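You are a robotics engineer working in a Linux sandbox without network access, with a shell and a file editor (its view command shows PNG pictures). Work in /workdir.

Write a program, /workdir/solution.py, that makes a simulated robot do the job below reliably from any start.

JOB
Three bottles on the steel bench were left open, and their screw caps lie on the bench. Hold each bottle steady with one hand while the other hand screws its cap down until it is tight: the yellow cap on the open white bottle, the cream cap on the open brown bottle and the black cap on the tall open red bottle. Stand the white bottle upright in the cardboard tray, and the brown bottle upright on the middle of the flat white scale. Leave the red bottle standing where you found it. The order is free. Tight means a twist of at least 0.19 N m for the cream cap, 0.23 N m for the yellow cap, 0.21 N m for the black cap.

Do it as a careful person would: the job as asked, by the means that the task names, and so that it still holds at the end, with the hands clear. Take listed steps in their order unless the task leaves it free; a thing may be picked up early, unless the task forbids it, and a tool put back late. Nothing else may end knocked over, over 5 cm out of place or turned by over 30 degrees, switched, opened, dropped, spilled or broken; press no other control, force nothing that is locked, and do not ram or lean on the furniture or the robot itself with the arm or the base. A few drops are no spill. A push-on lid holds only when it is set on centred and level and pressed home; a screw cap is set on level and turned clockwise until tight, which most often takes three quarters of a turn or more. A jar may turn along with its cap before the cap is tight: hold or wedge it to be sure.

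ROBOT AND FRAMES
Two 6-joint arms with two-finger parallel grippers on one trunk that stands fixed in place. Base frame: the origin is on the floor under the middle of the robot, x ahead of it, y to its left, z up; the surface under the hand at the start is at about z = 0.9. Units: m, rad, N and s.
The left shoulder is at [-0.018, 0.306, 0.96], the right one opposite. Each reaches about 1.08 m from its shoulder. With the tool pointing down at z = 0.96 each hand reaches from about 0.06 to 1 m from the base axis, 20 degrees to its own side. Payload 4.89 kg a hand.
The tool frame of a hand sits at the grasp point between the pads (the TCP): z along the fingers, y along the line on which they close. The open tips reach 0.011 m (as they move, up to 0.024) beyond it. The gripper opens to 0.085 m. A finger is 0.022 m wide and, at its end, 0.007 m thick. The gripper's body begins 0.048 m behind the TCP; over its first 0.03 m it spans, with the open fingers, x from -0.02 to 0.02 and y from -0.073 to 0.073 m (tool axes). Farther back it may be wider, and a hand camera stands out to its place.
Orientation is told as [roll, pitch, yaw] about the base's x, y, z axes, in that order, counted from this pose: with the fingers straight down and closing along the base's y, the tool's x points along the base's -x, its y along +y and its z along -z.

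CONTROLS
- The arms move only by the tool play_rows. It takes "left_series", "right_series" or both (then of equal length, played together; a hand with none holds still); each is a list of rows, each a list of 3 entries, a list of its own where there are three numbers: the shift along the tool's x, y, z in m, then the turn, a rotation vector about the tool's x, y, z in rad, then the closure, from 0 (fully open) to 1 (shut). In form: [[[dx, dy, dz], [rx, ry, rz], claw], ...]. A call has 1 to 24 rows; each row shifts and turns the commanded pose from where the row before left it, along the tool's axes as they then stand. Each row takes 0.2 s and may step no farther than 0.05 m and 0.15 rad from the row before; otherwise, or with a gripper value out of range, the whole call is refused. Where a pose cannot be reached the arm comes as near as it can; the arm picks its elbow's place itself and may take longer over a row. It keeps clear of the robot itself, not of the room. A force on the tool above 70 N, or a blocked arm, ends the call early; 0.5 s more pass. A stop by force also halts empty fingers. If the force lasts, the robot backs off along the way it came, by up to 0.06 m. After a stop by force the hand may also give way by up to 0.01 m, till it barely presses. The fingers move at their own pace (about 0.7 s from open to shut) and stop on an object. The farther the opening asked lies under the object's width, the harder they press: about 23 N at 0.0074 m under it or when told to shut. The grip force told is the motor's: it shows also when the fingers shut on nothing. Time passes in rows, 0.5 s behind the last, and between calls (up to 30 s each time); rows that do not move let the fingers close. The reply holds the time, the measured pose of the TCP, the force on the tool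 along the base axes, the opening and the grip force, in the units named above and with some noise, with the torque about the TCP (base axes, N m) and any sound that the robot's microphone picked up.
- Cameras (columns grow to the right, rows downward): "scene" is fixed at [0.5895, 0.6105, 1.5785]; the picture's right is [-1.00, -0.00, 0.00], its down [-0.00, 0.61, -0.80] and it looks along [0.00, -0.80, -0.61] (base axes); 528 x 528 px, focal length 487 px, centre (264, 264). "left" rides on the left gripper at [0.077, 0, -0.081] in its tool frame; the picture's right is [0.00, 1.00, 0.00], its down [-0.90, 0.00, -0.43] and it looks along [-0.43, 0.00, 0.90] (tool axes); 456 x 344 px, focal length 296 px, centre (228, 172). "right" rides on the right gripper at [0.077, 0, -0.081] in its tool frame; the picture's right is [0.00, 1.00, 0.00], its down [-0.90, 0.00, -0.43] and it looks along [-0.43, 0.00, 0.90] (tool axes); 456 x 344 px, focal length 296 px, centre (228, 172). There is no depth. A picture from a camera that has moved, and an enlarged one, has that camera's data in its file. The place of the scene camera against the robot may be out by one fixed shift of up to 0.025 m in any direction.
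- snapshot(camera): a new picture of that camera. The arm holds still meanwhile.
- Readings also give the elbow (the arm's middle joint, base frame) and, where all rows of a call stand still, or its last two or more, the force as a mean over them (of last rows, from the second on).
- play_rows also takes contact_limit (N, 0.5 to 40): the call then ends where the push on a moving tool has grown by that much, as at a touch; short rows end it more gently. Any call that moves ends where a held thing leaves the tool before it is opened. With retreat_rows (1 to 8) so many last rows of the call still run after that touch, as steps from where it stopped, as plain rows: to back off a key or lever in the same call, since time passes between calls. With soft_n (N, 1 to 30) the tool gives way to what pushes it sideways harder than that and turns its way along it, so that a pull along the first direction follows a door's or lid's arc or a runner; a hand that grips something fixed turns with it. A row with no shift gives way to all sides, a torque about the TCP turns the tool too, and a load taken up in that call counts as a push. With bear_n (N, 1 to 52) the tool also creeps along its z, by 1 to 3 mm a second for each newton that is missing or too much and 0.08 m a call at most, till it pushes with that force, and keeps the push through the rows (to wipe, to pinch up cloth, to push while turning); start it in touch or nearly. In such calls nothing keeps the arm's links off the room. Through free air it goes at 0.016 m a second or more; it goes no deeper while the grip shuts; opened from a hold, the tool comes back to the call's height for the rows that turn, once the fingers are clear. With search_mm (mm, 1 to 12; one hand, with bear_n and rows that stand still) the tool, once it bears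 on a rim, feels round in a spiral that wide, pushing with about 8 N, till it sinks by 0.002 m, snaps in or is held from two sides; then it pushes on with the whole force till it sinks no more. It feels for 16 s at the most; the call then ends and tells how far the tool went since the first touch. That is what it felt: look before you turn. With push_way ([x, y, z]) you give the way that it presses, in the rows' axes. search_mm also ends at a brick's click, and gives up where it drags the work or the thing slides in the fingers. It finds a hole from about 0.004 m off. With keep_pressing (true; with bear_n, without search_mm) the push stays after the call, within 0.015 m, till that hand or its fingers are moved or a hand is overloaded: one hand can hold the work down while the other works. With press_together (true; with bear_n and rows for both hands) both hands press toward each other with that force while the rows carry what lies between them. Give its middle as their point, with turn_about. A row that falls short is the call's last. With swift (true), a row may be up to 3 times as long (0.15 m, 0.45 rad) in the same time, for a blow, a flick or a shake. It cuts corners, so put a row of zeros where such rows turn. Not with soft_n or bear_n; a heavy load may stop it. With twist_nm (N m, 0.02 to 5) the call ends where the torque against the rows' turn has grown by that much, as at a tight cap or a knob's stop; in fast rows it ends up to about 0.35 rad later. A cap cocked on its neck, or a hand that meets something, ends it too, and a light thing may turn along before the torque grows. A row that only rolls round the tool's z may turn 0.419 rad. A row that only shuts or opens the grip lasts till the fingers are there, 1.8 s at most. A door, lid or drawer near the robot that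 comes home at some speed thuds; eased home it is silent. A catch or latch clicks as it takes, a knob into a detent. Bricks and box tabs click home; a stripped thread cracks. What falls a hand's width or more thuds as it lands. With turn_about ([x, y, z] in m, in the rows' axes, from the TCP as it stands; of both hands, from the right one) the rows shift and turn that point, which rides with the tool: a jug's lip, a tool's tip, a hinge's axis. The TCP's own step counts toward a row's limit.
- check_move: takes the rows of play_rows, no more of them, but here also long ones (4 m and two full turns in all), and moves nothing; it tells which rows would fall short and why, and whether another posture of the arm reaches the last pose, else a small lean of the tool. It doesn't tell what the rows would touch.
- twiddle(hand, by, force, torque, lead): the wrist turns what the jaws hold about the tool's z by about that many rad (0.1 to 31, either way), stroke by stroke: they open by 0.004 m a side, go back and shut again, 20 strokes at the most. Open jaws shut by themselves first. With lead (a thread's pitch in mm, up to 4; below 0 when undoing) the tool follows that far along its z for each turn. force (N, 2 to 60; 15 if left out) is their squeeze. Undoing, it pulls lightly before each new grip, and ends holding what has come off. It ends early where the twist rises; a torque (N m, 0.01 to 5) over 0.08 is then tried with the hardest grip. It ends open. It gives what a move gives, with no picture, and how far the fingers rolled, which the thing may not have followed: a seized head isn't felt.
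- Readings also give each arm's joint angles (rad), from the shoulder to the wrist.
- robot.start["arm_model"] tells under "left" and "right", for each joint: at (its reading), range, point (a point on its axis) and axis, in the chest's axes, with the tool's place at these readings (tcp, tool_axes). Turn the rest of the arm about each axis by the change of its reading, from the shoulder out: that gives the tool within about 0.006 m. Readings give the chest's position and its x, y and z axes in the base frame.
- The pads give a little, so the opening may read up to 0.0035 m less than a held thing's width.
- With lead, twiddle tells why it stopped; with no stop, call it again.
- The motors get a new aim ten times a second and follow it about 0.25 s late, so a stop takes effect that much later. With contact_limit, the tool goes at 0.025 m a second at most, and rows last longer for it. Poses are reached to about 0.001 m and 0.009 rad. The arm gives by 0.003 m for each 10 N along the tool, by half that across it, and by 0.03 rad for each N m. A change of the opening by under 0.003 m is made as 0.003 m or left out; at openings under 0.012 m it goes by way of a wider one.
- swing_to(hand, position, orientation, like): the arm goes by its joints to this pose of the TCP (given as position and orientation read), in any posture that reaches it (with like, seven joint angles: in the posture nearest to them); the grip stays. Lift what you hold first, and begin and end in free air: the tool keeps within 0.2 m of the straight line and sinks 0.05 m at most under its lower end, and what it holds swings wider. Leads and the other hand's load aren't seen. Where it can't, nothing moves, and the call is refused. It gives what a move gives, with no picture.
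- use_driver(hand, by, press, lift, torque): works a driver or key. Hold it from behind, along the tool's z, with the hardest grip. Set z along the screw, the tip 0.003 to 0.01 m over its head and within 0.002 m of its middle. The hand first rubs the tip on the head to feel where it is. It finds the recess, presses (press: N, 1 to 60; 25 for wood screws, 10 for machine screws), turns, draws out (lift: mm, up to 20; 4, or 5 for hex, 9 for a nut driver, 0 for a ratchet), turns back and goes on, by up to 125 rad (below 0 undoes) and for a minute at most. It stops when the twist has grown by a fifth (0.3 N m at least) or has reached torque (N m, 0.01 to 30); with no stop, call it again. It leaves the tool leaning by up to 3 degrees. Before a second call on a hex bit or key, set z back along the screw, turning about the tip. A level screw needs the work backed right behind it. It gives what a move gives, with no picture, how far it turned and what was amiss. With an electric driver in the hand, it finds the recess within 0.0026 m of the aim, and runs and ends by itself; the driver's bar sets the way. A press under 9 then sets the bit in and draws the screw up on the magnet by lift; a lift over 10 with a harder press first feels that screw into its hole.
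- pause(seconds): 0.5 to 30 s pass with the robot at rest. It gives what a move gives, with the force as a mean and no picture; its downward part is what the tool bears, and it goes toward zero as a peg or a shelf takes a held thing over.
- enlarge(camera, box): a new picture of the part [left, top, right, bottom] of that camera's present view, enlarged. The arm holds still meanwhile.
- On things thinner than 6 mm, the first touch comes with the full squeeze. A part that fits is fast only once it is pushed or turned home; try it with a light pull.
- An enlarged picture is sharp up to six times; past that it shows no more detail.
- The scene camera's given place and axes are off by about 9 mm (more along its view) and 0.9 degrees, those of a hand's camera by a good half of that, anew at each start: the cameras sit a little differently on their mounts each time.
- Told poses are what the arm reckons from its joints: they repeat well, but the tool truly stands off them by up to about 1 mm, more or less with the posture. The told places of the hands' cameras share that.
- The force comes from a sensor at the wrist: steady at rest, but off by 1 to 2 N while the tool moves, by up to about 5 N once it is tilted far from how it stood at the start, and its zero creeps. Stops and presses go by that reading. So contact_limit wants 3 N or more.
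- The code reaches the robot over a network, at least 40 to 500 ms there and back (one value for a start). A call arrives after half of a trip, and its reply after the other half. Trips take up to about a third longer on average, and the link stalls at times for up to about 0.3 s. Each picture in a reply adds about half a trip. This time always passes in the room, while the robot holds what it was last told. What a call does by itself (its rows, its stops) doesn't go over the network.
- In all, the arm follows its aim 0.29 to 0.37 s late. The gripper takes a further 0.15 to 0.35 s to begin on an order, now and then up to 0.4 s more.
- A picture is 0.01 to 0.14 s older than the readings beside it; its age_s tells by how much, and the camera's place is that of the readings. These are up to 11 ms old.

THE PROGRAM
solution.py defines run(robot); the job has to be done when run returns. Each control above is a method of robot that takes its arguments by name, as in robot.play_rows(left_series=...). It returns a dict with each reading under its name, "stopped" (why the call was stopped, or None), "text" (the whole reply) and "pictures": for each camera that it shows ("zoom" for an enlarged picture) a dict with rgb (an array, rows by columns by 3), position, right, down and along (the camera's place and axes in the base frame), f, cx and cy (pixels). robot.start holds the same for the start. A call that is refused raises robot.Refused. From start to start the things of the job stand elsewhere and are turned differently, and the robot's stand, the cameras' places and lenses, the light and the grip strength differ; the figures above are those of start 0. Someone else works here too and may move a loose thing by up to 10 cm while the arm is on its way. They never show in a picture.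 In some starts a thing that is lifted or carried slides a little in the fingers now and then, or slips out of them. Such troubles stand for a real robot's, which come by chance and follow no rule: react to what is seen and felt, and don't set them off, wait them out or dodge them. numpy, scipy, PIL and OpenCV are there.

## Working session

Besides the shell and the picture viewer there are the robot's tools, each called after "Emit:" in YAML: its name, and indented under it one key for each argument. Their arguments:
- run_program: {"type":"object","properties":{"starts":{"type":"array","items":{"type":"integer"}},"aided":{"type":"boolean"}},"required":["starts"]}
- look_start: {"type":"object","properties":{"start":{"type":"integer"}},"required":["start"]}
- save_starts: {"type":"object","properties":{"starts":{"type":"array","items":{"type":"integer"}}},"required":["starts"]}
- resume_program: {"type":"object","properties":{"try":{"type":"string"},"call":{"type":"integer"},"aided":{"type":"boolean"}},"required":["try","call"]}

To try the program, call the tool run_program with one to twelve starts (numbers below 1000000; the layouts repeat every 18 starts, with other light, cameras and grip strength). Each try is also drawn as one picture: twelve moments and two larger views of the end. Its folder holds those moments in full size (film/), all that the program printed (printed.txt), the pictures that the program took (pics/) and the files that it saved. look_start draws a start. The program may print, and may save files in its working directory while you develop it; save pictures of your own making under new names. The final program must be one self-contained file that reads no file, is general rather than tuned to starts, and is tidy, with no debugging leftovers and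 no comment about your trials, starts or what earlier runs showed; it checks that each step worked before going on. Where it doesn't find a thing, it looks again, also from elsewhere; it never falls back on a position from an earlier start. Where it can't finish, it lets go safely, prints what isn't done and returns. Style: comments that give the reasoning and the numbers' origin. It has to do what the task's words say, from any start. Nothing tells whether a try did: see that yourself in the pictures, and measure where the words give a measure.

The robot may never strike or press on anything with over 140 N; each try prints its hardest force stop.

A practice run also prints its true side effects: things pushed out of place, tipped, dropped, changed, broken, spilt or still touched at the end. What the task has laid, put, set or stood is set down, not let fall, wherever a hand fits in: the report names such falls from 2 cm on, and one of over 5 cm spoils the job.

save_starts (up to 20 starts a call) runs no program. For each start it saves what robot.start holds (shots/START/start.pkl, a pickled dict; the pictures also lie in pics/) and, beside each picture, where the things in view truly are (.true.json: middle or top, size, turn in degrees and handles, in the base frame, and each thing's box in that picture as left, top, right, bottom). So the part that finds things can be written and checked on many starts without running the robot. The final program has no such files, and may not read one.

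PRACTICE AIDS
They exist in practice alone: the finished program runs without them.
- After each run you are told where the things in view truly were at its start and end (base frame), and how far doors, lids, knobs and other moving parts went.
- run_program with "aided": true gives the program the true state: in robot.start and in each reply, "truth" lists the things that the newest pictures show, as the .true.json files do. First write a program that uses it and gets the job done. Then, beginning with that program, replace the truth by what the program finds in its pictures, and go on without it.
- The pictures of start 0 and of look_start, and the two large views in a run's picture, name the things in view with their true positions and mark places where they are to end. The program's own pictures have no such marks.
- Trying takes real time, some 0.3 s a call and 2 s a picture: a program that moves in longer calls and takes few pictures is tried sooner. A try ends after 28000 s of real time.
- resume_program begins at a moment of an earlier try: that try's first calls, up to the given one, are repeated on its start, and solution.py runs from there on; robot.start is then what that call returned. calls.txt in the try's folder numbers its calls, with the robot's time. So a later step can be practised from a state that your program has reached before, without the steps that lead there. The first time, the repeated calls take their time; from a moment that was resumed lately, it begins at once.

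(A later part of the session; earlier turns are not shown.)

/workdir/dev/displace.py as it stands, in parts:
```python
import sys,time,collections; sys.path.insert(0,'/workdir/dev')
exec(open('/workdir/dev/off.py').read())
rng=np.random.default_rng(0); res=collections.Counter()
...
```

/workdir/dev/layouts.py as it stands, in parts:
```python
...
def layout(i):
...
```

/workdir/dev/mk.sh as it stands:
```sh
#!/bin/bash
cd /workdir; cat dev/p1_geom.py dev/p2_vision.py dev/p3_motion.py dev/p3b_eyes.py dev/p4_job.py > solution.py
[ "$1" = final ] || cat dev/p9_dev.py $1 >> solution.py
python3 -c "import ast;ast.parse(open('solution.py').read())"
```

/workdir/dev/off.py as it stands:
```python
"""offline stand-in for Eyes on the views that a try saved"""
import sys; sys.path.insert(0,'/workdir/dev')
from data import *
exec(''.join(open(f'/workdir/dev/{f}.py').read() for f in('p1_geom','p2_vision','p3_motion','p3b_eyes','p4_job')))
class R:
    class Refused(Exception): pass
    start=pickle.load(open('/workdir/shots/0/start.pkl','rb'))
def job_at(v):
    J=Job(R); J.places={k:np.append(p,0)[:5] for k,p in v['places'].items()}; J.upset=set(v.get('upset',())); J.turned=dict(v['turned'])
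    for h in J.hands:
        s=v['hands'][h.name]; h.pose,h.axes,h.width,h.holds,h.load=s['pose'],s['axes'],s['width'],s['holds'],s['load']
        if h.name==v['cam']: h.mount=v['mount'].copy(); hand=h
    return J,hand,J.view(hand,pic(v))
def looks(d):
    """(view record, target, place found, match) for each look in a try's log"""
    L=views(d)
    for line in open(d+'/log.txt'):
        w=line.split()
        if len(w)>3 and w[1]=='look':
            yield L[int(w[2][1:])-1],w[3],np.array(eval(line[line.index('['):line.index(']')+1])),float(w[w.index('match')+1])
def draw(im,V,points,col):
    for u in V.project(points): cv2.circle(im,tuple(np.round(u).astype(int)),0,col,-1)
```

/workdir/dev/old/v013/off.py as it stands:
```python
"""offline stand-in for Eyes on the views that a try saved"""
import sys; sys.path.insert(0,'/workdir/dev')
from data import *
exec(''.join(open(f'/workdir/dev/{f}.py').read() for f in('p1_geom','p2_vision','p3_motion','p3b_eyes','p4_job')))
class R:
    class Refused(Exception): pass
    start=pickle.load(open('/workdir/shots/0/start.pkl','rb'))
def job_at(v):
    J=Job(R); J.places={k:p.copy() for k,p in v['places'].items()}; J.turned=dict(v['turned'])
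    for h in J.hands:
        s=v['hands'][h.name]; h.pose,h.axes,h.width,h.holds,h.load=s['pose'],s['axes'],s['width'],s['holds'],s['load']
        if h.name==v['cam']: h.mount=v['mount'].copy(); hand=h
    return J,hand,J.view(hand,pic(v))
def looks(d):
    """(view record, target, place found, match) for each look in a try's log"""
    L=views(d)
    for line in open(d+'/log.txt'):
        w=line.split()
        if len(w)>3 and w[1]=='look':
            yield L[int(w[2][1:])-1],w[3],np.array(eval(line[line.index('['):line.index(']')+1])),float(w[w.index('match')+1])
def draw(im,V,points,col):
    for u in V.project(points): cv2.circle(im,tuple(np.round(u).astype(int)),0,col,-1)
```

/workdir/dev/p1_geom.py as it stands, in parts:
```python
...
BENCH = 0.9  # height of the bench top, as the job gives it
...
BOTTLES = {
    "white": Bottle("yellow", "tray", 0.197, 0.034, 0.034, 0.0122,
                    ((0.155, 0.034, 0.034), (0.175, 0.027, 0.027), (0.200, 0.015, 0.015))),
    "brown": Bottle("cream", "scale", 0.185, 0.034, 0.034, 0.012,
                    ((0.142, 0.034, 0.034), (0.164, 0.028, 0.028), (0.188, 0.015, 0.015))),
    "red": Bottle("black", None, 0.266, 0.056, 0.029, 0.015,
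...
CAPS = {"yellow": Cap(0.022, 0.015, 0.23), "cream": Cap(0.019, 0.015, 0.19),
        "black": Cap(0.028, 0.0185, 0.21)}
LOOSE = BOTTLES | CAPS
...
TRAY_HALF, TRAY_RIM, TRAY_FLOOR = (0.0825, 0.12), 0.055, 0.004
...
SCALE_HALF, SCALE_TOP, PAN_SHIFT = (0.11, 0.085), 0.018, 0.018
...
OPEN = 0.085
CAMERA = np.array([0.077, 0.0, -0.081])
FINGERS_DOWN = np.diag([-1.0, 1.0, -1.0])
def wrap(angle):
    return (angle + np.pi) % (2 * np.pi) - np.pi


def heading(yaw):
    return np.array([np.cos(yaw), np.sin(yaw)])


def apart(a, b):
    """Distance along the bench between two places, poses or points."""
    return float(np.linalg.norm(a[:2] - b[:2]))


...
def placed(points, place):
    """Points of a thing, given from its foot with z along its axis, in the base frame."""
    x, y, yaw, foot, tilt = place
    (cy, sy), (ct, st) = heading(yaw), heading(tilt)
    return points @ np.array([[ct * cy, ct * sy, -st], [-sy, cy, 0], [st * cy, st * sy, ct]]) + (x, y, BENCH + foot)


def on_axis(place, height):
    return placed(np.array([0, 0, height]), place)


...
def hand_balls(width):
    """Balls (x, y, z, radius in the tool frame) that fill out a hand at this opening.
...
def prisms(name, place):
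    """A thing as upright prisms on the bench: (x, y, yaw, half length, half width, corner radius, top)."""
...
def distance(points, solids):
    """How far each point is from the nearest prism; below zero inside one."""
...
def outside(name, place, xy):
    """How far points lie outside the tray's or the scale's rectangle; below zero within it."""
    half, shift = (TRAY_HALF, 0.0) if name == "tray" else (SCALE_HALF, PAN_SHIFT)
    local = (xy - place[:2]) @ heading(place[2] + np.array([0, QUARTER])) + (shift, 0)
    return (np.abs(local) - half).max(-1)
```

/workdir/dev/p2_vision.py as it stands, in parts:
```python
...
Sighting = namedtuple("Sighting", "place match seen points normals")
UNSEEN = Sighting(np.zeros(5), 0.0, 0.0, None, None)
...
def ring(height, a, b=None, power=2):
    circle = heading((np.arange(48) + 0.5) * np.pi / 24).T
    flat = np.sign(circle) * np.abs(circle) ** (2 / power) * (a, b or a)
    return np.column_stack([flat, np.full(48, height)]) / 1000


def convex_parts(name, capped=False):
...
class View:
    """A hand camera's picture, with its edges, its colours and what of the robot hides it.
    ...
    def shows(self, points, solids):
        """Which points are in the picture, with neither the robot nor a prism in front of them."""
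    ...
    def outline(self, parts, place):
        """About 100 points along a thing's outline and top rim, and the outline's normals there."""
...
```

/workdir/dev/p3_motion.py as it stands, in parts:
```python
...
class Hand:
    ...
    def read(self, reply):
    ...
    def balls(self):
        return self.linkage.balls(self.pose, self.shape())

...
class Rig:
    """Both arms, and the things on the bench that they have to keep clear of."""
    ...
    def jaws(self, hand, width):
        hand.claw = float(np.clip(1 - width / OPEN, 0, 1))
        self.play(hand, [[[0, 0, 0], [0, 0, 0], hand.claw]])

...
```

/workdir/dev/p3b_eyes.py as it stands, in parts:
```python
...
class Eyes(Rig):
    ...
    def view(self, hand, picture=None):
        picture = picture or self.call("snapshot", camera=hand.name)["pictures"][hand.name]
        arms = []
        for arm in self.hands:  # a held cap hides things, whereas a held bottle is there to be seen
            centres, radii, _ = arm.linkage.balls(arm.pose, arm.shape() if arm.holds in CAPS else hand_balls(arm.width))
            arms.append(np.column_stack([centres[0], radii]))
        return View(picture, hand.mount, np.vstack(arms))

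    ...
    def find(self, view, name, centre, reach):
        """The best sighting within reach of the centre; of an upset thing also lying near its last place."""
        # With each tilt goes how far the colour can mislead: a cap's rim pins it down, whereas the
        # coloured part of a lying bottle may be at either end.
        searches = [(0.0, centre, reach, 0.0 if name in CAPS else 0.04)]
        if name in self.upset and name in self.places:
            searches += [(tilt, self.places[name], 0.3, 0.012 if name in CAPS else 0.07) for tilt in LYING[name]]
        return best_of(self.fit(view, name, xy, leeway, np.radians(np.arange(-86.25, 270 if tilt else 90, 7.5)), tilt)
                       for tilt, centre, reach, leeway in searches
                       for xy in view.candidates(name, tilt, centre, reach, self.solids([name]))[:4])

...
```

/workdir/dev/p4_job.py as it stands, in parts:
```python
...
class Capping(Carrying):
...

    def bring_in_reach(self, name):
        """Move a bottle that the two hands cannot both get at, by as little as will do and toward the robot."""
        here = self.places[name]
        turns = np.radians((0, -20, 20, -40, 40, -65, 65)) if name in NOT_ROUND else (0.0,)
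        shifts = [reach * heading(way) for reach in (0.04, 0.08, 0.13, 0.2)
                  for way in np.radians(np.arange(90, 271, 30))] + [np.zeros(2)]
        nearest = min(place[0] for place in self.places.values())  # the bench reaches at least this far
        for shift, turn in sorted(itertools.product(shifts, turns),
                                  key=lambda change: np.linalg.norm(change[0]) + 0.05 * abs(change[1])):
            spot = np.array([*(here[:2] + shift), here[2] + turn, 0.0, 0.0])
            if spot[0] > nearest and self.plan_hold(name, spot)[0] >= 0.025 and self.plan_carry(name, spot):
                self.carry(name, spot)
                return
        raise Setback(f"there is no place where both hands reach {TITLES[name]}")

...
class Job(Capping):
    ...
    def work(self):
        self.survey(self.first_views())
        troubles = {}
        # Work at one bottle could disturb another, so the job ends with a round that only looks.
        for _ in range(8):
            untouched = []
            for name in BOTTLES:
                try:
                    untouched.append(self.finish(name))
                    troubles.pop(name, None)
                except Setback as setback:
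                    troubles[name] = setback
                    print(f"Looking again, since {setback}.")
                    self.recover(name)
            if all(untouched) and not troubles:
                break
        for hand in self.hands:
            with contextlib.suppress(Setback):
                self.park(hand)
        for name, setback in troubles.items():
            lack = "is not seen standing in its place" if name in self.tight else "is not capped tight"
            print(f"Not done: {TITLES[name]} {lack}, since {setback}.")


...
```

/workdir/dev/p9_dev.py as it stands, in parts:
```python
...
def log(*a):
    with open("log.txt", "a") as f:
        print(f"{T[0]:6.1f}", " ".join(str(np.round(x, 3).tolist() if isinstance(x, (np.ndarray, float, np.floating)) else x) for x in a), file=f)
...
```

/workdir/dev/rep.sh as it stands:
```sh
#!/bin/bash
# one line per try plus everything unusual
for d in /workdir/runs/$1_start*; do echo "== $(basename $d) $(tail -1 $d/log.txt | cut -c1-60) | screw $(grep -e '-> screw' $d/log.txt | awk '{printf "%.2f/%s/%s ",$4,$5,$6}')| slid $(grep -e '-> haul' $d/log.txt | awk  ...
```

```bash
cd /workdir; dev/rep.sh 021; cat /tmp/displace.txt
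```

```text
== 021_start112  381.5 END cpu 56.872 calls 204 views 32 | screw 7.63/0.3/0.006 7.64/0.27/0.012 7.71/0.33/0.001 | slid 0.311 0.411 | search 2
== 021_start113  492.4 END cpu 62.052 calls 239 views 32 | screw 7.65/0.32/0.007 7.71/0.33/0.008 7.70/0.34/0.001 | slid -0.108 -0.323 0.092 -0.219 | search 2
== 021_start114  432.2 END cpu 58.792 calls 202 views 32 | screw 7.67/0.35/0.007 7.67/0.29/0.01 7.70/0.33/0.016 | slid -0.589 0.692 | search 0
== 021_start115  393.1 END cpu 59.563 calls 202 views 32 | screw 7.61/0.35/0.006 7.68/0.29/0.011 7.68/0.3/-0.004 | slid 3.292 0.292 | search 1
== 021_start116  377.4 END cpu 60.491 calls 203 views 32 | screw 7.70/0.37/0.007 7.64/0.25/0.01 7.66/0.31/0.009 | slid -0.908 0.21 | search 1
== 021_start117  422.1 END cpu 57.876 calls 213 views 33 | screw 7.62/0.34/0.007 7.62/0.26/0.009 7.66/0.28/0.001 | slid -0.408 9.092 0.302 | search 2
== 021_start118  532.0 END cpu 63.487 calls 236 views 34 | screw 7.52/0.3/0.005 7.75/0.3/0.01 7.75/0.35/0.0 | slid -0.508 0.196 -0.289 0.708 | search 2
== 021_start119  595.1 END cpu 173.607 calls 247 views 42 | screw 7.75/0.4/0.006 7.66/0.26/0.01 7.72/0.28/0.001 | slid 0.11 -0.089 | search 2
 154.9 ODD 72 left {}  9 (left hand): the held thing left the tool; the commanded pose is now the  [822.6, 122.1, 1120.3, -0.385, 1.092] w 0.005 F [-2.1, -2.7, 3.8] M 0.32 
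 154.9 SETBACK in haul the left hand fell short (stopped in row 9 (left hand): the held thing left the tool; the commanded pose is now the measured one)
 154.9 SETBACK in carry the left hand fell short (stopped in row 9 (left hand): the held thing left the tool; the commanded pose is now the measured one)
 154.9 SETBACK in finish the left hand fell short (stopped in row 9 (left hand): the held thing left the tool; the commanded pose is now the measured one)
== 021_start120  425.2 END cpu 56.597 calls 204 views 32 | screw 7.63/0.33/0.007 7.74/0.32/0.009 7.67/0.3/0.001 | slid -0.089 0.11 | search 2
== 021_start121  471.2 END cpu 83.343 calls 249 views 39 | screw 7.70/0.34/0.006 7.68/0.29/0.01 7.64/0.27/0.001 | slid 0.592 -0.298 0.192 -0.404 | search 2
== 021_start122  482.6 END cpu 90.252 calls 255 views 39 | screw 7.77/0.38/0.007 7.71/0.3/0.004 7.67/0.29/0.001 | slid 0.392 -0.29 0.784 | search 0
 325.0   look v26 scale [0.939, -0.212, -0.004, 0.0, 0.0] shift 15.6 match 0.472 seen 0.638 err  cpu 0.6
== 021_start123  402.1 END cpu 61.88 calls 209 views 31 | screw 7.71/0.38/0.007 7.65/0.27/0.015 7.69/0.32/0.002 | slid -0.608 0.511 -0.201 | search 0
013_start100 12 carry white setback 0.594 [-0.045  0.023  0.     0.     0.   ] [-0.045  0.023  0.     0.     0.   ]
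013_start100 20 carry brown setback 0.38 [-0.038  0.061  0.     0.     0.   ] [-0.038  0.061  0.     0.     0.   ]
013_start100 34 carry brown setback 0.368 [-0.043 -0.041  0.     0.     0.   ] [-0.043 -0.041  0.     0.     0.   ]
013_start101 12 carry white setback 0.624 [-0.049  0.023  0.     0.     0.   ] [-0.049  0.023  0.     0.     0.   ]
013_start101 13 watch tray WRONG-other 0.651 [ 0.014  0.091 -0.225  0.     0.   ] [0.001 0.017 0.008 0.    0.   ]
013_start101 16 pick_cap cream setback 0.724 [ 0.025 -0.053  0.     0.     0.   ] [ 0.025 -0.053  0.     0.     0.   ]
013_start101 29 watch tray WRONG-other 0.64 [0.067 0.069 0.219 0.    0.   ] [ 0.     0.015 -0.     0.     0.   ]
013_start101 36 watch scale setback 0.516 [ 0.087 -0.042  0.149  0.     0.   ] [ 0.087 -0.042  0.149  0.     0.   ]
013_start101 38 watch tray WRONG-other 0.656 [ 0.049 -0.03   0.037  0.     0.   ] [ 0.     0.018 -0.008  0.     0.   ]
013_start101 39 watch scale setback 0.537 [0.056 0.035 0.289 0.    0.   ] [0.056 0.035 0.289 0.    0.   ]
013_start102 13 carry white setback 0.521 [ 0.073 -0.041  0.     0.     0.   ] [ 0.073 -0.041  0.     0.     0.   ]
013_start102 23 watch scale WRONG-other 0.616 [ 0.021 -0.097 -0.009  0.     0.   ] [-0.044  0.005 -1.57   0.     0.   ]
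013_start102 24 pick_cap black setback 0.404 [ 0.043 -0.041  0.     0.     0.   ] [ 0.043 -0.041  0.     0.     0.   ]
013_start102 30 watch scale WRONG-other 0.61 [-0.079  0.04   0.288  0.     0.   ] [-0.043  0.005 -1.57   0.     0.   ]
013_start103 12 carry white setback 0.546 [-0.08  -0.047  0.     0.     0.   ] [-0.08  -0.047  0.     0.     0.   ]
013_start103 22 carry brown setback 0.364 [0.03  0.091 0.    0.    0.   ] [0.03  0.091 0.    0.    0.   ]
013_start103 32 watch scale setback 0.552 [0.025 0.066 0.285 0.    0.   ] [0.025 0.066 0.285 0.    0.   ]
013_start104 16 carry white setback 0.646 [ 0.005 -0.088  0.     0.     0.   ] [ 0.005 -0.088  0.     0.     0.   ]
013_start104 33 watch tray WRONG-other 0.652 [ 0.037 -0.056 -0.008  0.     0.   ] [-0.018 -0.01  -0.009  0.     0.   ]
013_start104 34 watch scale setback 0.498 [ 0.045 -0.066  0.107  0.     0.   ] [ 0.045 -0.066  0.107  0.     0.   ]
013_start105 12 carry white setback 0.414 [ 0.006 -0.034  0.     0.     0.   ] [ 0.006 -0.034  0.     0.     0.   ]
013_start105 13 watch tray WRONG-stay 0.524 [-0.049 -0.026  0.017  0.     0.   ] [-0.032 -0.02  -0.009  0.     0.   ]
013_start105 20 carry brown setback 0.334 [ 0.034 -0.05   0.     0.     0.   ] [ 0.034 -0.05   0.     0.     0.   ]
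013_start105 21 watch scale setback 0.549 [-0.031  0.003 -0.19   0.     0.   ] [-0.031  0.003 -0.19   0.     0.   ]
013_start105 29 watch scale WRONG-other 0.566 [ 0.042 -0.073 -0.144  0.     0.   ] [-0.044 -0.005  1.571  0.     0.   ]
013_start106 12 carry white setback 0.447 [ 0.032 -0.036  0.     0.     0.   ] [ 0.032 -0.036  0.     0.     0.   ]
013_start106 21 carry brown setback 0.346 [-0.031 -0.018  0.     0.     0.   ] [-0.031 -0.018  0.     0.     0.   ]
013_start106 22 watch scale WRONG-other 0.648 [-0.016  0.032  0.257  0.     0.   ] [-0.042  0.032  1.562  0.     0.   ]
013_start106 30 watch scale WRONG-other 0.663 [-0.014 -0.055 -0.161  0.     0.   ] [-0.042  0.042  1.57   0.     0.   ]
013_start107 12 carry white setback 0.629 [0.061 0.056 0.    0.    0.   ] [0.061 0.056 0.    0.    0.   ]
013_start107 19 carry brown setback 0.43 [0.088 0.043 0.    0.    0.   ] [0.088 0.043 0.    0.    0.   ]
013_start107 20 watch scale setback 0.363 [ 0.043  0.046 -0.08   0.     0.   ] [ 0.043  0.046 -0.08   0.     0.   ]
013_start107 21 watch scale WRONG-other 0.647 [ 0.002  0.057 -0.123  0.     0.   ] [-0.048 -0.007  1.588  0.     0.   ]
013_start107 22 watch scale setback 0.447 [ 0.058 -0.013 -0.025  0.     0.   ] [ 0.058 -0.013 -0.025  0.     0.   ]
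013_start107 24 watch scale setback 0.501 [-0.016 -0.028 -0.168  0.     0.   ] [-0.016 -0.028 -0.168  0.     0.   ]
013_start107 25 watch scale WRONG-other 0.674 [ 0.021 -0.067 -0.101  0.     0.   ] [-0.047 -0.006  1.588  0.     0.   ]
013_start108 12 carry white setback 0.681 [0.073 0.047 0.    0.    0.   ] [0.073 0.047 0.    0.    0.   ]
013_start108 23 carry brown setback 0.378 [ 0.061 -0.001  0.     0.     0.   ] [ 0.061 -0.001  0.     0.     0.   ]
013_start109 12 carry white setback 0.591 [-0.039  0.074  0.     0.     0.   ] [-0.039  0.074  0.     0.     0.   ]
013_start109 13 watch tray WRONG-other 0.606 [-0.001  0.074 -0.174  0.     0.   ] [-0.026  0.013  0.008  0.     0.   ]
013_start109 22 watch scale WRONG-other 0.573 [-0.066 -0.008  0.233  0.     0.   ] [-0.012 -0.    -0.     0.     0.   ]
013_start109 29 watch tray WRONG-other 0.605 [ 0.031  0.061 -0.068  0.     0.   ] [-0.025  0.013 -0.     0.     0.   ]
013_start110 12 carry white setback 0.637 [-0.011  0.04   0.     0.     0.   ] [-0.011  0.04   0.     0.     0.   ]
013_start110 13 watch tray WRONG-other 0.653 [0.028 0.022 0.213 0.    0.   ] [-0.017  0.005  0.     0.     0.   ]
013_start110 21 carry brown setback 0.383 [0.05  0.049 0.    0.    0.   ] [0.05  0.049 0.    0.    0.   ]
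013_start110 22 watch scale WRONG-other 0.627 [-0.065 -0.07  -0.165  0.     0.   ] [-0.043  0.005 -1.579  0.     0.   ]
013_start110 23 pick_cap black setback 0.397 [ 0.01  -0.068  0.     0.     0.   ] [ 0.01  -0.068  0.     0.     0.   ]
013_start110 28 watch tray WRONG-other 0.641 [-0.014 -0.032  0.18   0.     0.   ] [-0.028  0.008  0.     0.     0.   ]
013_start111 13 carry white setback 0.565 [-0.074 -0.032  0.     0.     0.   ] [-0.074 -0.032  0.     0.     0.   ]
013_start111 22 carry brown setback 0.361 [0.048 0.039 0.    0.    0.   ] [0.048 0.039 0.    0.    0.   ]
013_start111 23 watch scale WRONG-other 0.541 [-0.08   0.035  0.207  0.     0.   ] [-0.043  0.005 -1.57   0.     0.   ]
013_start111 32 watch tray WRONG-other 0.565 [ 0.043  0.058 -0.08   0.     0.   ] [-0.014 -0.014 -0.009  0.     0.   ]
013_start111 33 watch scale WRONG-other 0.567 [ 0.025 -0.048 -0.027  0.     0.   ] [-0.012 -0.    -0.009  0.     0.   ]
('carry', False, 'found') 6
('carry', False, 'setback') 21
('hold', False, 'found') 73
('pick_cap', True, 'found') 48
('pick_cap', True, 'setback') 3
('w', False, 'found') 46
('watch', False, 'WRONG-other') 20
('watch', False, 'WRONG-stay') 1
('watch', False, 'found') 138
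('watch', False, 'setback') 8
```

```bash
cd /workdir; sed -n '/ 1[3-9][0-9]\.[0-9] /,$p' runs/021_start119/log.txt | sed -n 1,60p | cut -c1-260
```

```text
 132.1   look v11 tray [0.959, 0.104, 0.013, 0.0, 0.0] shift 3.6 match 0.672 seen 0.98 err  cpu 1.0
 132.1 carry #62 white
 132.1 approach #62 white
 145.2   -> approach left [0.136, 0.004, 1.1, 0.067] [[0.737, 0.172, 1.038, -0.515, 1.1], [0.737, 0.172, 1.068, -0.515, 1.1], [0.782, 0.128, 1.068, -0.446, 1.1], [0.802, 0.125, 1.068, -0.418, 1.1], [0.821, 0.122, 1.123, -0.391, 1.1], [0.956, 0.104, 1.123, -0.1
 145.2   look v12 white [0.74, 0.169, -0.0, 0.0, 0.0] shift 1.2 match 0.517 seen 0.873 err  cpu 0.1
 150.5 haul #70 left
 154.9 ODD 72 left {}  9 (left hand): the held thing left the tool; the commanded pose is now the  [822.6, 122.1, 1120.3, -0.385, 1.092] w 0.005 F [-2.1, -2.7, 3.8] M 0.32 
 154.9 SETBACK in haul the left hand fell short (stopped in row 9 (left hand): the held thing left the tool; the commanded pose is now the measured one)
 154.9 SETBACK in carry the left hand fell short (stopped in row 9 (left hand): the held thing left the tool; the commanded pose is now the measured one)
 154.9 SETBACK in finish the left hand fell short (stopped in row 9 (left hand): the held thing left the tool; the commanded pose is now the measured one)
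 154.9 recover #72 white
 162.9 survey #76
 221.8   -> survey v18 {'white': ([0.851, 0.134, 0.0, 0.0, 0.0], ''), 'brown': ([0.739, -0.025, 0.0, 0.0, 0.0], ''), 'red': ([0.742, -0.229, -0.031, 0.0, 0.0], ''), 'tray': ([0.975, 0.105, -0.039, 0.0, 0.0], ''), 'scale': ([0.982, -0.156, 0.004, 0.0, 0.0], '')
 221.8 finish #96 brown
 221.8 cap_bottle #96 brown
 221.8 calibrate #96 right brown
 245.8   look v19 brown [0.741, -0.031, -0.0, 0.0, 0.0] shift 5.8 match 0.503 seen 1.0 err  cpu 13.0
 268.6   look v20 brown [0.74, -0.03, -0.0, 0.0, 0.0] shift 2.0 match 0.505 seen 1.0 err  cpu 0.7
 268.6   -> calibrate [0.405, 0.843, -4.914, -4.055, 4.181, 0.0]
 268.6 pick_cap #103 right cream
 277.6   look v21 cream [0.601, -0.03, -0.0, 0.0, 0.0] shift 3.4 match 0.707 seen 1.0 err  cpu 7.9
 289.7   play 109 right {'contact_limit': 8}  [600.8, -30.4, 927.7, 0.079, 0.002] w 0.05 F [-0.3, -0.1, 0.6] M 0.01 
 293.1 hold #111 right brown
 299.2   look v22 brown [0.74, -0.031, -0.0, 0.0, 0.0] shift 0.3 match 0.455 seen 1.0 err  cpu 0.5
 305.8   look v23 brown [0.74, -0.031, -0.0, 0.0, 0.0] shift 0.1 match 0.467 seen 1.0 err  cpu 0.4
 310.9 seat #120 right brown 3.148
 316.1   look v24 brown [0.74, -0.031, -0.0, 0.0, 0.0] shift 0.8 match 0.351 seen 1.0 err  cpu 9.3
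 331.6   play 125 right {'contact_limit': 4}  17 (right hand): the force on the tool changed by as much as was asked; the [739.4, -30.7, 1102.4, 3.152, 0.004] w 0.03 F [0.3, 0.3, -0.2] M 0.01 
 331.6 screw #125 right brown 3.148 -2.452
 341.5   play 129 right {'bear_n': 5, 'twist_nm': 0.1}  [739.6, -30.8, 1099.4, -1.658, 0.0] w 0.03 F [0.3, 1.3, 3.3] M 0.02 
 342.6   play 130 right {'bear_n': 5, 'twist_nm': 0.1}  [739.4, -30.8, 1099.3, -1.857, -0.002] w 0.03 F [0.5, 1.1, 6.5] M 0.02 
 359.5   play 135 right {'bear_n': 5, 'twist_nm': 0.1}  15 (right hand): the torque grew by the amount asked; the commanded pose is [739.8, -30.4, 1095.0, 0.627, -0.0] w 0.03 F [0.0, 1.9, 0.1] M -0.19 
 362.8   -> screw 7.659 0.26 0.01
 369.1 watch #142 scale
 372.7   look v25 scale [0.978, -0.161, 0.004, 0.0, 0.0] shift 6.2 match 0.605 seen 0.713 err  cpu 0.6
 372.7 carry #145 brown
 372.7 approach #145 brown
 384.6   -> approach right [0.184, 0.018, 0.611, 0.03] [[0.729, -0.029, 1.099, -0.176, 0.611], [0.729, -0.029, 1.113, -0.176, 0.611], [0.772, -0.066, 1.113, -0.134, 0.611], [0.787, -0.078, 1.131, -0.12, 0.611], [0.859, -0.14, 1.131, -0.05, 0.611], [0.967, -0.1
 384.6   look v26 brown [0.739, -0.031, -0.0, 0.0, 0.0] shift 0.5 match 0.414 seen 0.794 err  cpu 0.5
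 388.9 haul #153 right
 394.4   tilt v27 0.0
 397.7   play 157 right {'contact_limit': 5}  6 (right hand): the force on the tool changed by as much as was asked; the  [966.2, -158.9, 1117.0, -0.215, 0.616] w 0.03 F [-0.3, 0.1, -3.1] M -0.03 
 397.7   -> haul slid 0.11
 400.9 watch #159 scale brown
 404.7   look v28 brown [0.978, -0.159, -0.0, 0.018, 0.0] shift 1.4 match 0.483 seen 1.0 err  cpu 0.4
 404.7   look v28 scale [0.977, -0.161, 0.004, 0.0, 0.0] shift 0.9 match 0.543 seen 0.628 err  cpu 0.6
 404.7 finish #162 red
 404.7 cap_bottle #162 red
 404.7 calibrate #162 right red
 404.7   -> calibrate [0.405, 0.843, -4.914, -4.055, 4.181, 0.0]
 404.7 pick_cap #162 right black
 411.2   look v29 black [0.581, -0.231, -0.0, 0.0, 0.0] shift 3.2 match 0.568 seen 1.0 err  cpu 0.2
 415.4   play 168 right {'contact_limit': 8}  [580.6, -230.3, 927.8, -0.068, -0.002] w 0.057 F [-0.6, 0.4, 0.0] M 0.01 
 419.3 hold #170 right red
 424.9   look v30 red [0.739, -0.231, 0.013, 0.0, 0.0] shift 3.3 match 0.57 seen 1.0 err  cpu 7.4
 437.9   look v31 red [0.739, -0.231, 0.004, 0.0, 0.0] shift 0.2 match 0.577 seen 1.0 err  cpu 8.0
 449.7 seat #179 right red 2.88
 454.7   look v32 red [0.742, -0.233, 0.013, 0.0, 0.0] shift 3.0 match 0.488 seen 1.0 err  cpu 8.3
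 470.0   play 185 right {'contact_limit': 4}  12 (right hand): the force on the tool changed by as much as was asked; the [741.9, -231.3, 1193.9, 2.88, -0.004] w 0.037 F [0.0, 0.9, 0.8] M -0.01 
 471.8   play 186 right {'bear_n': 8}  [742.0, -231.3, 1193.8, 2.88, -0.004] w 0.037 F [-1.0, 1.3, 8.2] M -0.03 
```

View /workdir/runs/021_start119/film.png

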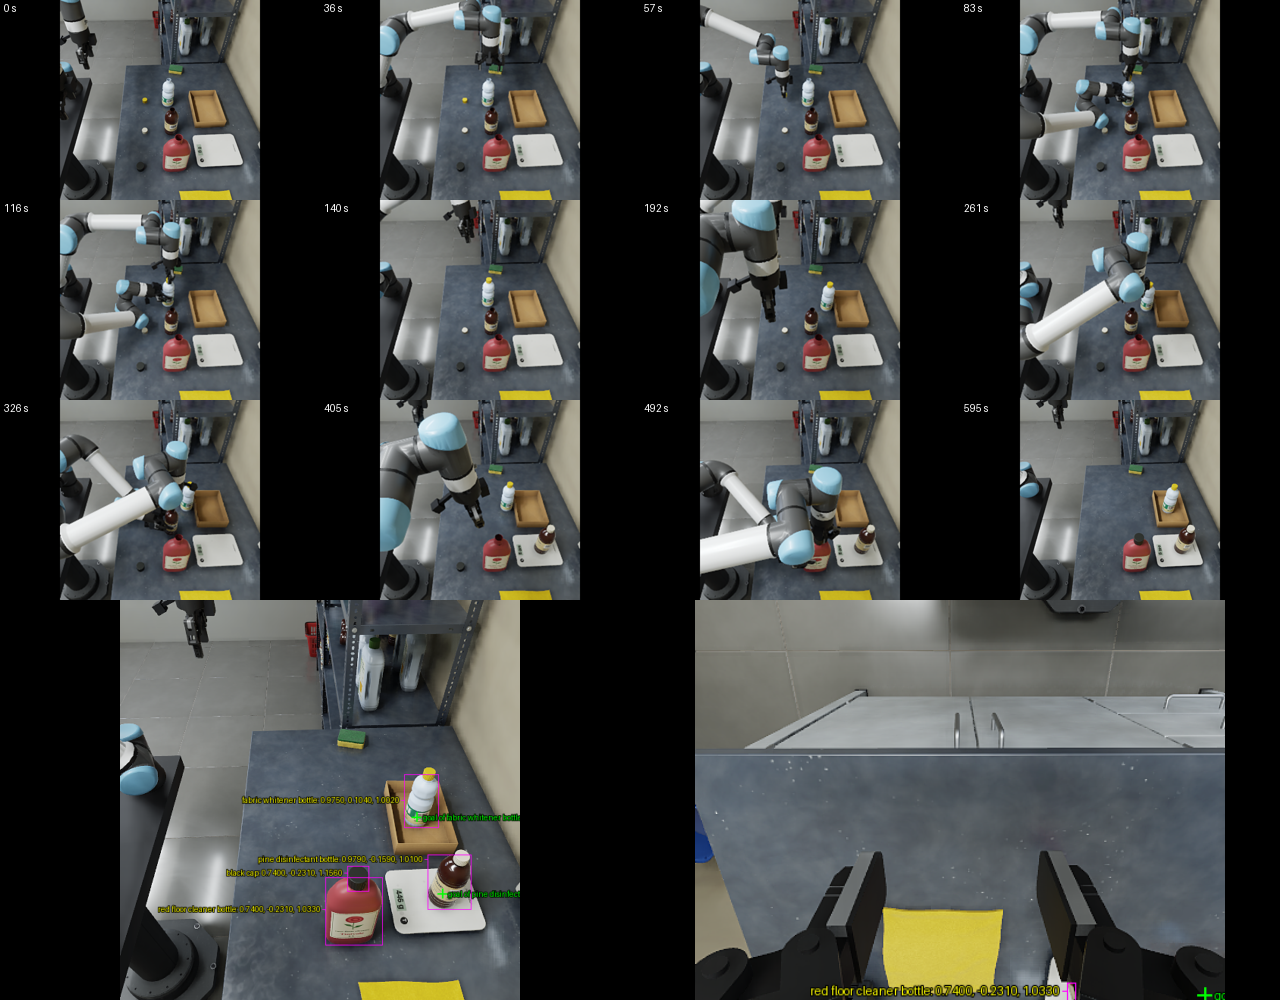

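```bash
cd /workdir; grep -l -E "left the tool|has left the fingers|slipped" runs/0*/log.txt | while read f; do echo $f; grep -B3 -m1 -E "left the tool|has left the fingers|slipped" $f | cut -c1-200; done; cat dev/plans.py dev/layouts.py
```

```text
runs/011_start8/log.txt
carry plans brown [(2.35, 'right', (0.61), (0.032)), (2.35, 'right', (0.35), (0.032))]
carried brown -4.8 0.03 None
  held brown rel [6.1, -8.7, -106.6] tilt 0 w 0.03
ODD play_rows 239.4 ['stopped in row 7 (right hand): the held thing left the tool; the commanded pose is now the measured one'] {}
runs/013_start101/log.txt
 165.0 pick_cap #84 right cream
 172.8   look v16 cream [0.599, -0.03, -0.0, 0.0] shift 2.9 match 0.724 seen 1.0 err  cpu 0.2
 178.5   play 92 right {'contact_limit': 8}  [599.2, -30.5, 928.1, 0.078, -0.002] w 0.05 F [0.4, 0.3, 0.0] M 0.01 
 181.8 ODD 94 right {}  3 (right hand): the held thing left the tool; the commanded pose is now the [599.6, -30.6, 976.5, 0.078, -0.0] w 0.018 F [0.6, 0.2, -0.1] M 0.0 
runs/021_start119/log.txt
 145.2   -> approach left [0.136, 0.004, 1.1, 0.067] [[0.737, 0.172, 1.038, -0.515, 1.1], [0.737, 0.172, 1.068, -0.515, 1.1], [0.782, 0.128, 1.068, -0.446, 1.1], [0.802, 0.125, 1.068, -0.418, 1.1], [0
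 145.2   look v12 white [0.74, 0.169, -0.0, 0.0, 0.0] shift 1.2 match 0.517 seen 0.873 err  cpu 0.1
 150.5 haul #70 left
 154.9 ODD 72 left {}  9 (left hand): the held thing left the tool; the commanded pose is now the  [822.6, 122.1, 1120.3, -0.385, 1.092] w 0.005 F [-2.1, -2.7, 3.8] M 0.32 
from off import *
from layouts import layout
import time
for i in range(18):
    J=Job(R); J.places=layout(i); J.fence_in(); t0=time.time(); out=[]
    for h in J.hands: h.pose=np.array([0.38,h.side*0.42,1.3,0,0])
    for n in BOTTLES:
        room,capper=J.plan_hold(n,J.places[n]); cap=BOTTLES[n].cap
        out.append(f"{n} {capper.name[0]} {room*1e3:.0f} cap {J.cap_pose(capper,cap,J.places[cap],0.)[1]*1e3:.0f}")
        J.turned[n]=7.7; J.tight.add(n)
        if n!='red':
            P=J.plan_carry(n,J.stand(n)); out.append(f"-> {len(P)} {P[0][0].name[0]} {np.degrees(P[0][1].lean):.0f} w{P[0][1].width}"); J.places[n]=J.stand(n)
    print(i,' | '.join(out),round(time.time()-t0,1))
import json,pickle,numpy as np
NAMES={'fabric whitener bottle':'white','pine disinfectant bottle':'brown','red floor cleaner bottle':'red','display tray':'tray','kitchen scale pan':'scale','black cap':'black','cream cap':'cream','yellow cap':'yellow'}
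def layout(i):
    i%=18
    t={}
    for c in ['scene','left','right']:
        for th in json.load(open(f'/workdir/shots/{i}/pics/000_{c}.true.json'))['things']:
            if th['name'] in NAMES:
                p=th.get('centre',th.get('top')); t[NAMES[th['name']]]=np.array([p[0],p[1],np.radians(th['yaw'])])
    off={'black':(-0.02,0),'cream':(0,0.2),'yellow':(0,0.42)}
    have=[k for k in off if k in t]
    o=t[have[0]][:2]-off[have[0]] if have else np.array([0.6,-0.28])
    for k in off:
        if k not in t: t[k]=np.array([*(o+off[k]),0])
    t['scale'][2]+=np.pi/2
    return {k:np.append(v,[0.,0.]) for k,v in t.items()}
```

```bash
cd /workdir; cat dev/fake.py | cut -c1-220; grep -E "fall short|every row" -r runs/021_start112/log.txt | head -3
```

```text
"""kinematic stand-in: moves exactly, for catching planner errors offline"""
import sys,pickle,time,numpy as np,importlib.util,os
sys.path.insert(0,'/workdir/dev'); from layouts import *
from scipy.spatial.transform import Rotation as Rot
spec=importlib.util.spec_from_file_location('sol','/workdir/solution.py'); S=importlib.util.module_from_spec(spec); spec.loader.exec_module(S)
class Fake:
    class Refused(Exception): pass
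    def __init__(s,i):
        s.start=pickle.load(open(f'/workdir/shots/{i}/start.pkl','rb')); s.st={k:v for k,v in s.start.items() if k.startswith(('left','right'))}; s.n=0; s.shut={}
    def snapshot(s,camera): return dict(stopped=None,pictures=s.start['pictures'])
    def check_move(s,**k): return dict(text='every row is in reach')
    def play_rows(s,left_series=None,right_series=None,**o):
        h='left' if left_series else 'right'; rows=left_series or right_series; s.n+=1
        assert len(rows)<=24
        p=np.array(s.st[h+'_position']); R=Rot.from_euler('xyz',s.st[h+'_orientation']).as_matrix()@S.FINGERS_DOWN
        for d,r,c in rows:
            assert np.linalg.norm(d)<=0.05 and (np.linalg.norm(r)<=0.15 or (np.hypot(r[0],r[1])==0 and abs(r[2])<0.419)),(d,r)
            p=p+R@d; R=R@Rot.from_rotvec(r).as_matrix()
        s.st[h+'_position']=list(p); s.st[h+'_orientation']=list(Rot.from_matrix(R@S.FINGERS_DOWN).as_euler('xyz'))
        w=0.085*(1-c)
        if c==1:
            lean=np.arccos(-R[2,2]); near=min(s.job.places,key=lambda n: np.linalg.norm(s.job.places[n][:2]-p[:2])+(9 if n in('tray','scale') else 0))
            if s.shut.get(h): w=s.st[h+'_gripper_width']
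            elif lean>0.8: w=0.058 if near=='red' else 0.066
            elif near=='red' and 'red' not in s.job.tight and not s.job.other(s.job.hands[h=='right']).holds: w=0.03
            else: w=0.037 if near in('black','red') else 0.03
        s.shut[h]=c==1
        s.st[h+'_gripper_width']=w
        stop=None
        if 'twist_nm' in o: stop='twist'; s.st[h+'_moment']=[0,0,0.5]
        if c<1: s.st[h+'_moment']=[0,0,0]
        return dict(s.st,stopped=stop)
if __name__=='__main__':
  os.chdir('/tmp')
  for i in map(int,sys.argv[1:]):
    f=Fake(i); j=S.Job(f); f.job=j; j.truth=layout(i); j.keep=lambda *a:None
    ol=j.let_go
    def lg(h,ol=ol,j=j):
        if h.holds in j.places: j.truth[h.holds]=j.places[h.holds]
        ol(h)
    j.let_go=lg
    S.log=lambda *a: print('   ',*a) if a[0] in('carry plans','no vantage') else None
    t=time.time(); print('start',i)
    try: j.work()
    except S.Setback as e: print('FAILED',e)
    print('  calls',f.n,'cpu',round(time.time()-t,1),j.tight)
```

```bash
cd /workdir; cat > dev/fake.py <<'EOF'
"""kinematic stand-in with a random mover: fake.py FIRST COUNT [early|any] [-v]"""
import sys,time,io,contextlib,traceback; sys.path.insert(0,'/workdir/dev')
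import os; os.environ['OMP_NUM_THREADS']=os.environ['OPENBLAS_NUM_THREADS']='1'
exec(open('/workdir/dev/off.py').read())
from layouts import layout
cv2.setNumThreads(1)
VERB='-v' in sys.argv
class Fake:
    class Refused(Exception): pass
    def __init__(s,seed,mode):
        s.start=pickle.load(open(f'/workdir/shots/{seed%18}/start.pkl','rb')); s.st={k:v for k,v in s.start.items() if k.startswith(('left','right'))}
        s.rng=np.random.default_rng(seed); s.T=layout(seed); s.T0={k:v.copy() for k,v in s.T.items()}; s.n=0; s.held={}; s.grab={}; s.on={}; s.knocks={}; s.note=[]
        for k in ('red','tray','scale'): s.T[k][2]=wrap(2*s.T[k][2])/2
        s.when=0 if mode=='early' else int(s.rng.integers(3,130)); s.moved=None
        if mode=='early': s.mover()
    def solids(s,skip=()): return {n:prisms(n,p) for n,p in s.T.items() if n not in skip and n not in [BOTTLES[b].cap for b in s.on] and n not in [h[0] for h in s.held.values()]}
    def mover(s):
        busy=[h[0] for h in s.held.values()]+list(s.grab.values())+[BOTTLES[b].cap for b in s.on]+[n for n in BOTTLES if s.T[n][3]>0]+[BOTTLES[n].goal for n in BOTTLES if s.T[n][3]>0]
        for _ in range(300):
            n=s.rng.choice([k for k in s.T if k not in busy]); p=s.T[n].copy(); p[:2]+=s.rng.uniform(0.04,0.1)*heading(s.rng.uniform(0,6.3))
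            if n in LOOSE:
                r=LOOSE[n].radius; pts=placed(ring(5,1e3*r,1e3*getattr(LOOSE[n],'thin',r)),p)
            else: pts=placed(ring(5,*(1e3*np.array(TRAY_HALF if n=='tray' else SCALE_HALF)),30)-[PAN_SHIFT*(n=='scale'),0,0],p)
            others=[q for k,v in s.solids([n]).items() for q in v]
            if distance(pts,others).min()<0.015 or p[0]>max(v[0] for v in s.T0.values())+0.01 or p[0]<min(v[0] for v in s.T0.values())-0.04: continue
            if n in LOOSE and any(outside(b,s.T[b],p[:2])<0 for b in('tray','scale')): continue
            if n not in LOOSE and any(outside(n,p,s.T[k][:2])<0 for k in s.solids([n])): continue
            if hasattr(s,'job') and any((distance(h.balls()[0][0],prisms(n,p))-h.balls()[1]).min()<0.05 or (distance(h.balls()[0][0],prisms(n,s.T[n]))-h.balls()[1]).min()<0.05 for h in s.job.hands): continue
            s.moved=(str(n),np.round(p[:2]-s.T[n][:2],3).tolist(),s.n); s.T[n]=p
            if VERB: print('MOVED',s.moved)
            return
    def snapshot(s,camera):
        h=s.job.hands[camera=='right']; A=h.axes; d=np.array([-0.9,0,-0.43]); d/=np.linalg.norm(d); a=np.array([d[2],0,-d[0]])
        return dict(stopped=None,pictures={camera:dict(s.start['pictures'][camera],position=h.pose[:3]+A@CAMERA,right=A[:,1],down=A@d,along=A@a)})
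    def walk(s,h,rows):
        p=np.array(s.st[h+'_position']); R=Rotation.from_euler('xyz',s.st[h+'_orientation']).as_matrix()@FINGERS_DOWN; hand=s.job.hands[h=='right']; yaw=hand.pose[3]
        for d,r,c in rows:
            p=p+R@d; R=R@Rotation.from_rotvec(r).as_matrix(); yaw+=wrap(np.arctan2(-R[0,1],R[1,1])-yaw)
            yield p,R,np.array([*p,yaw,np.arctan2(R[:2,2]@heading(yaw),-R[2,2])]),c
    def check_move(s,left_series=None,right_series=None):
        h='left' if left_series else 'right'; P=[w[2] for w in s.walk(h,left_series or right_series)]
        return dict(text='fall short' if s.job.hands[h=='right'].linkage.balls(np.array(P),hand_balls(.03))[2].min()<-0.01 else 'ok')
    def play_rows(s,left_series=None,right_series=None,**o):
        h='left' if left_series else 'right'; rows=left_series or right_series; s.n+=1; hand=s.job.hands[h=='right']; stop=None
        assert len(rows)<=24
        for d,r,c in rows: assert np.linalg.norm(d)<=0.05 and (np.linalg.norm(r)<=0.15 or (np.hypot(r[0],r[1])==0 and abs(r[2])<0.419)),(d,r)
        if s.moved is None and s.n>=s.when and len(rows)>6 and not o: s.mover()
        last=hand.pose; w=s.st[h+'_gripper_width']
        for p,R,pose,c in s.walk(h,rows):
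            if c<1:
                w=OPEN*(1-c); s.st[h+'_moment']=[0,0,0]; s.grab.pop(h,None)
                if h in s.held:
                    n=s.held.pop(h)[0]
                    if n in CAPS and s.T[n][3]>0.1:
                        b=[b for b in BOTTLES if BOTTLES[b].cap==n][0]; assert apart(s.T[n],s.T[b])<0.004; s.on[b]=0.0
                    elif abs(s.T[n][3]-s.floor(n))>0.006: s.note.append(f'DROP {n} {s.T[n][3]:.3f}')
                    else: s.T[n][3]=s.floor(n)
            elif h not in s.grab:
                tip=p+0.012*R[:,2]; best=None
                for n,t in s.T.items():
                    if n in LOOSE and n not in [BOTTLES[b].cap for b in s.on] and apart(tip,t)<0.028 and 0<tip[2]-BENCH-t[3]<LOOSE[n].height+0.01: best=n
                s.grab[h]=best; w=0.0
                if best in CAPS: w=2*CAPS[best].radius
                elif best:
                    B=BOTTLES[best]; w=2*B.thin-0.001 if tip[2]-BENCH-s.T[best][3]<B.height-0.035 else 2*(CAPS[B.cap].radius if best in s.on else B.neck)
                if best and not(best in BOTTLES and any(g==best for k,g in s.grab.items() if k!=h)): s.held[h]=(best,R.T@(on_axis(s.T[best],0)-p),s.T[best][2]-pose[3])
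            if h in s.held:
                n,off,dy=s.held[h]; f=p+R@off; s.T[n]=np.array([f[0],f[1],pose[3]+dy,f[2]-BENCH,0])
                if 'contact_limit' in o and pose[2]<last[2]:
                    fl=s.floor(n)
                    for b in BOTTLES:
                        if n in CAPS and apart(s.T[n],s.T[b])<0.02: fl=BOTTLES[b].height-(0.012 if apart(s.T[n],s.T[b])<0.003 else 0)
                    if s.T[n][3]<=fl: p=p+[0,0,fl-s.T[n][3]]; s.T[n][3]=fl; stop='touch'
            elif s.grab.get(h) in s.on and c==1:
                b=s.grab[h]; s.on[b]+=last[3]-pose[3]
                if s.on[b]>7.5: s.st[h+'_moment']=[0,0,0.4]; stop='twist' if 'twist_nm' in o else None
            shape=np.vstack([hand_balls(w),hand.load]); C,r,slack=hand.linkage.balls(pose,shape)
            for n,sol in s.solids([s.grab.get(h)]).items():
                g=(distance(C[0],sol)-r); k=hand.linkage.BULKY
                if n in LOOSE and apart(p,s.T[n])<0.045: g=g[:hand.linkage.ARM]
                if n not in LOOSE: g=np.concatenate([g[:k+6],g[k+6:]+0.003])
                if g.min()<-0.003 and g.min()<s.knocks.get(n,(0,))[0]: s.knocks[n]=(round(float(g.min()),3),s.n,int(g.argmin()),[f.name for f in traceback.extract_stack()[-8:-3]][::-1][:4])
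            s.st[h+'_position']=list(p); s.st[h+'_orientation']=list(Rotation.from_matrix(R@FINGERS_DOWN).as_euler('xyz')); s.st[h+'_gripper_width']=w; last=pose
            if stop: break
        return dict(s.st,stopped=stop)
    def floor(s,n): return max((h for b,h in(('tray',TRAY_FLOOR),('scale',SCALE_TOP)) if outside(b,s.T[b],s.T[n][:2])<0),default=0.)
class FJob(Job):
    def see(s,view,name):
        f=s.robot; p=f.T[name]; parts=convex_parts(name,name in f.on); pts,nor=view.outline(parts,p)
        seen=view.shows(pts,[q for v in f.solids([name]).values() for q in v]).mean()
        return Sighting(p.copy(),(0.62 if name not in('brown','black') else 0.52)*np.sqrt(seen),seen,pts,nor) if seen>0.3 else UNSEEN
    def refit(s,view,name): return s.see(view,name) if apart(s.places[name],s.robot.T[name])<0.012 else UNSEEN
    def find(s,view,name,centre,reach): return s.see(view,name) if apart(np.asarray(centre),s.robot.T[name])<reach else UNSEEN
View.pad_offset=lambda *a:np.zeros(3); View.held_tilt=lambda *a:0.; View.edge_map=View.colour_maps=staticmethod(lambda rgb:None)
turned_mount=lambda looks,mount:(mount,looks[0][1].place[:2])
if VERB:
    def tr(name):
        fn=getattr(Job,name)
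        def w(self,*a): print(self.robot.n,name,*[x.name if isinstance(x,Hand) else x for x in a if isinstance(x,(Hand,str))]); return fn(self,*a)
        setattr(Job,name,w)
    for _n in("pick_cap","put_cap","hold","seat","bring_in_reach","carry","haul","recover","finish","watch","survey","calibrate"): tr(_n)
if __name__=='__main__':
  for seed in range(int(sys.argv[1]),int(sys.argv[1])+int(sys.argv[2])):
    f=Fake(seed,sys.argv[3]); j=FJob(f); f.job=j; t=time.time(); out=io.StringIO()
    with contextlib.redirect_stdout(sys.stdout if VERB else out):
        try: j.work()
        except Exception: print('CRASH',traceback.format_exc()[-900:])
    ok=len(j.tight)==3 and apart(f.T['white'],f.T['tray'])<0.035 and apart(f.T['brown'],f.T['scale'])<0.02
    lines=out.getvalue().splitlines()
    print(seed,seed%18,'ok' if ok else 'FAIL',f.moved,'calls',f.n,'cpu',round(time.time()-t),f.knocks or '',f.note or '',*dict.fromkeys(l.replace('Looking again, since ','') for l in lines),flush=True)
EOF
timeout 500 python3 dev/fake.py 0 3 early
```

```text
0 0 ok ('cream', [0.054, 0.014], 0) calls 125 cpu 31  
1 1 ok ('tray', [0.06, 0.076], 0) calls 125 cpu 32  
2 2 ok ('black', [0.023, -0.053], 0) calls 136 cpu 35  
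```

```bash
cd /workdir; python3 - <<'EOF'
def sub(f,a,b):
    s=open(f).read(); assert s.count(a)==1,(f,a,s.count(a)); open(f,'w').write(s.replace(a,b))
sub('dev/p3b_eyes.py','''        # With each tilt goes how far the colour can mislead: a cap's rim pins it down, whereas the
        # coloured part of a lying bottle may be at either end.
        searches = [(0.0, centre, reach, 0.0 if name in CAPS else 0.04)]
''','''        # With each tilt goes how far the colour can mislead: a cap's rim pins it down, whereas a
        # bottle may cover the middle of its goal, and a lying one shows its colour at either end.
        searches = [(0.0, centre, reach, 0.0 if name in CAPS else 0.04 if name in BOTTLES else 0.075)]
''')
EOF
nohup python3 dev/fake.py 100 72 early > /tmp/f_early.txt 2>&1 &
nohup python3 dev/fake.py 200 72 any > /tmp/f_any.txt 2>&1 &
cat > dev/chaos.py <<'EOF'

# ---- practice only: drop what is carried, once a start, to exercise the recovery
PLAN = {}
_play = Rig.play
def play(self, hand, rows, **options):
    if PLAN.get("thing") == hand.holds and hand.load.size and not options and len(rows) > 4 and "haul" in [f.name for f in traceback.extract_stack()] + ["haul"] * (hand.holds in CAPS):
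        PLAN["thing"] = None; k = max(1, int(PLAN["at"] * len(rows)))
        rows = rows[:k] + [[r[0], r[1], 0.0] for r in rows[k:k + 3]]
        _play(self, hand, rows[-24:] if len(rows) <= 24 else rows); log("ODD DROPPED", hand.holds, hand.pose); self.jaws(hand, 0)
        return "the held thing left the tool"
    return _play(self, hand, rows, **options)
Rig.play = play
_run = run
def run(robot):
    rng = np.random.default_rng(int(np.asarray(robot.start["pictures"]["left"]["rgb"]).sum()))
    PLAN.update(thing=rng.choice(["white", "white", "brown", "brown", "yellow", "cream", "black"]), at=rng.uniform(0.3, 0.8)); print(PLAN)
    _run(robot)
EOF
dev/mk.sh dev/chaos.py
```

```text
(no output)
```

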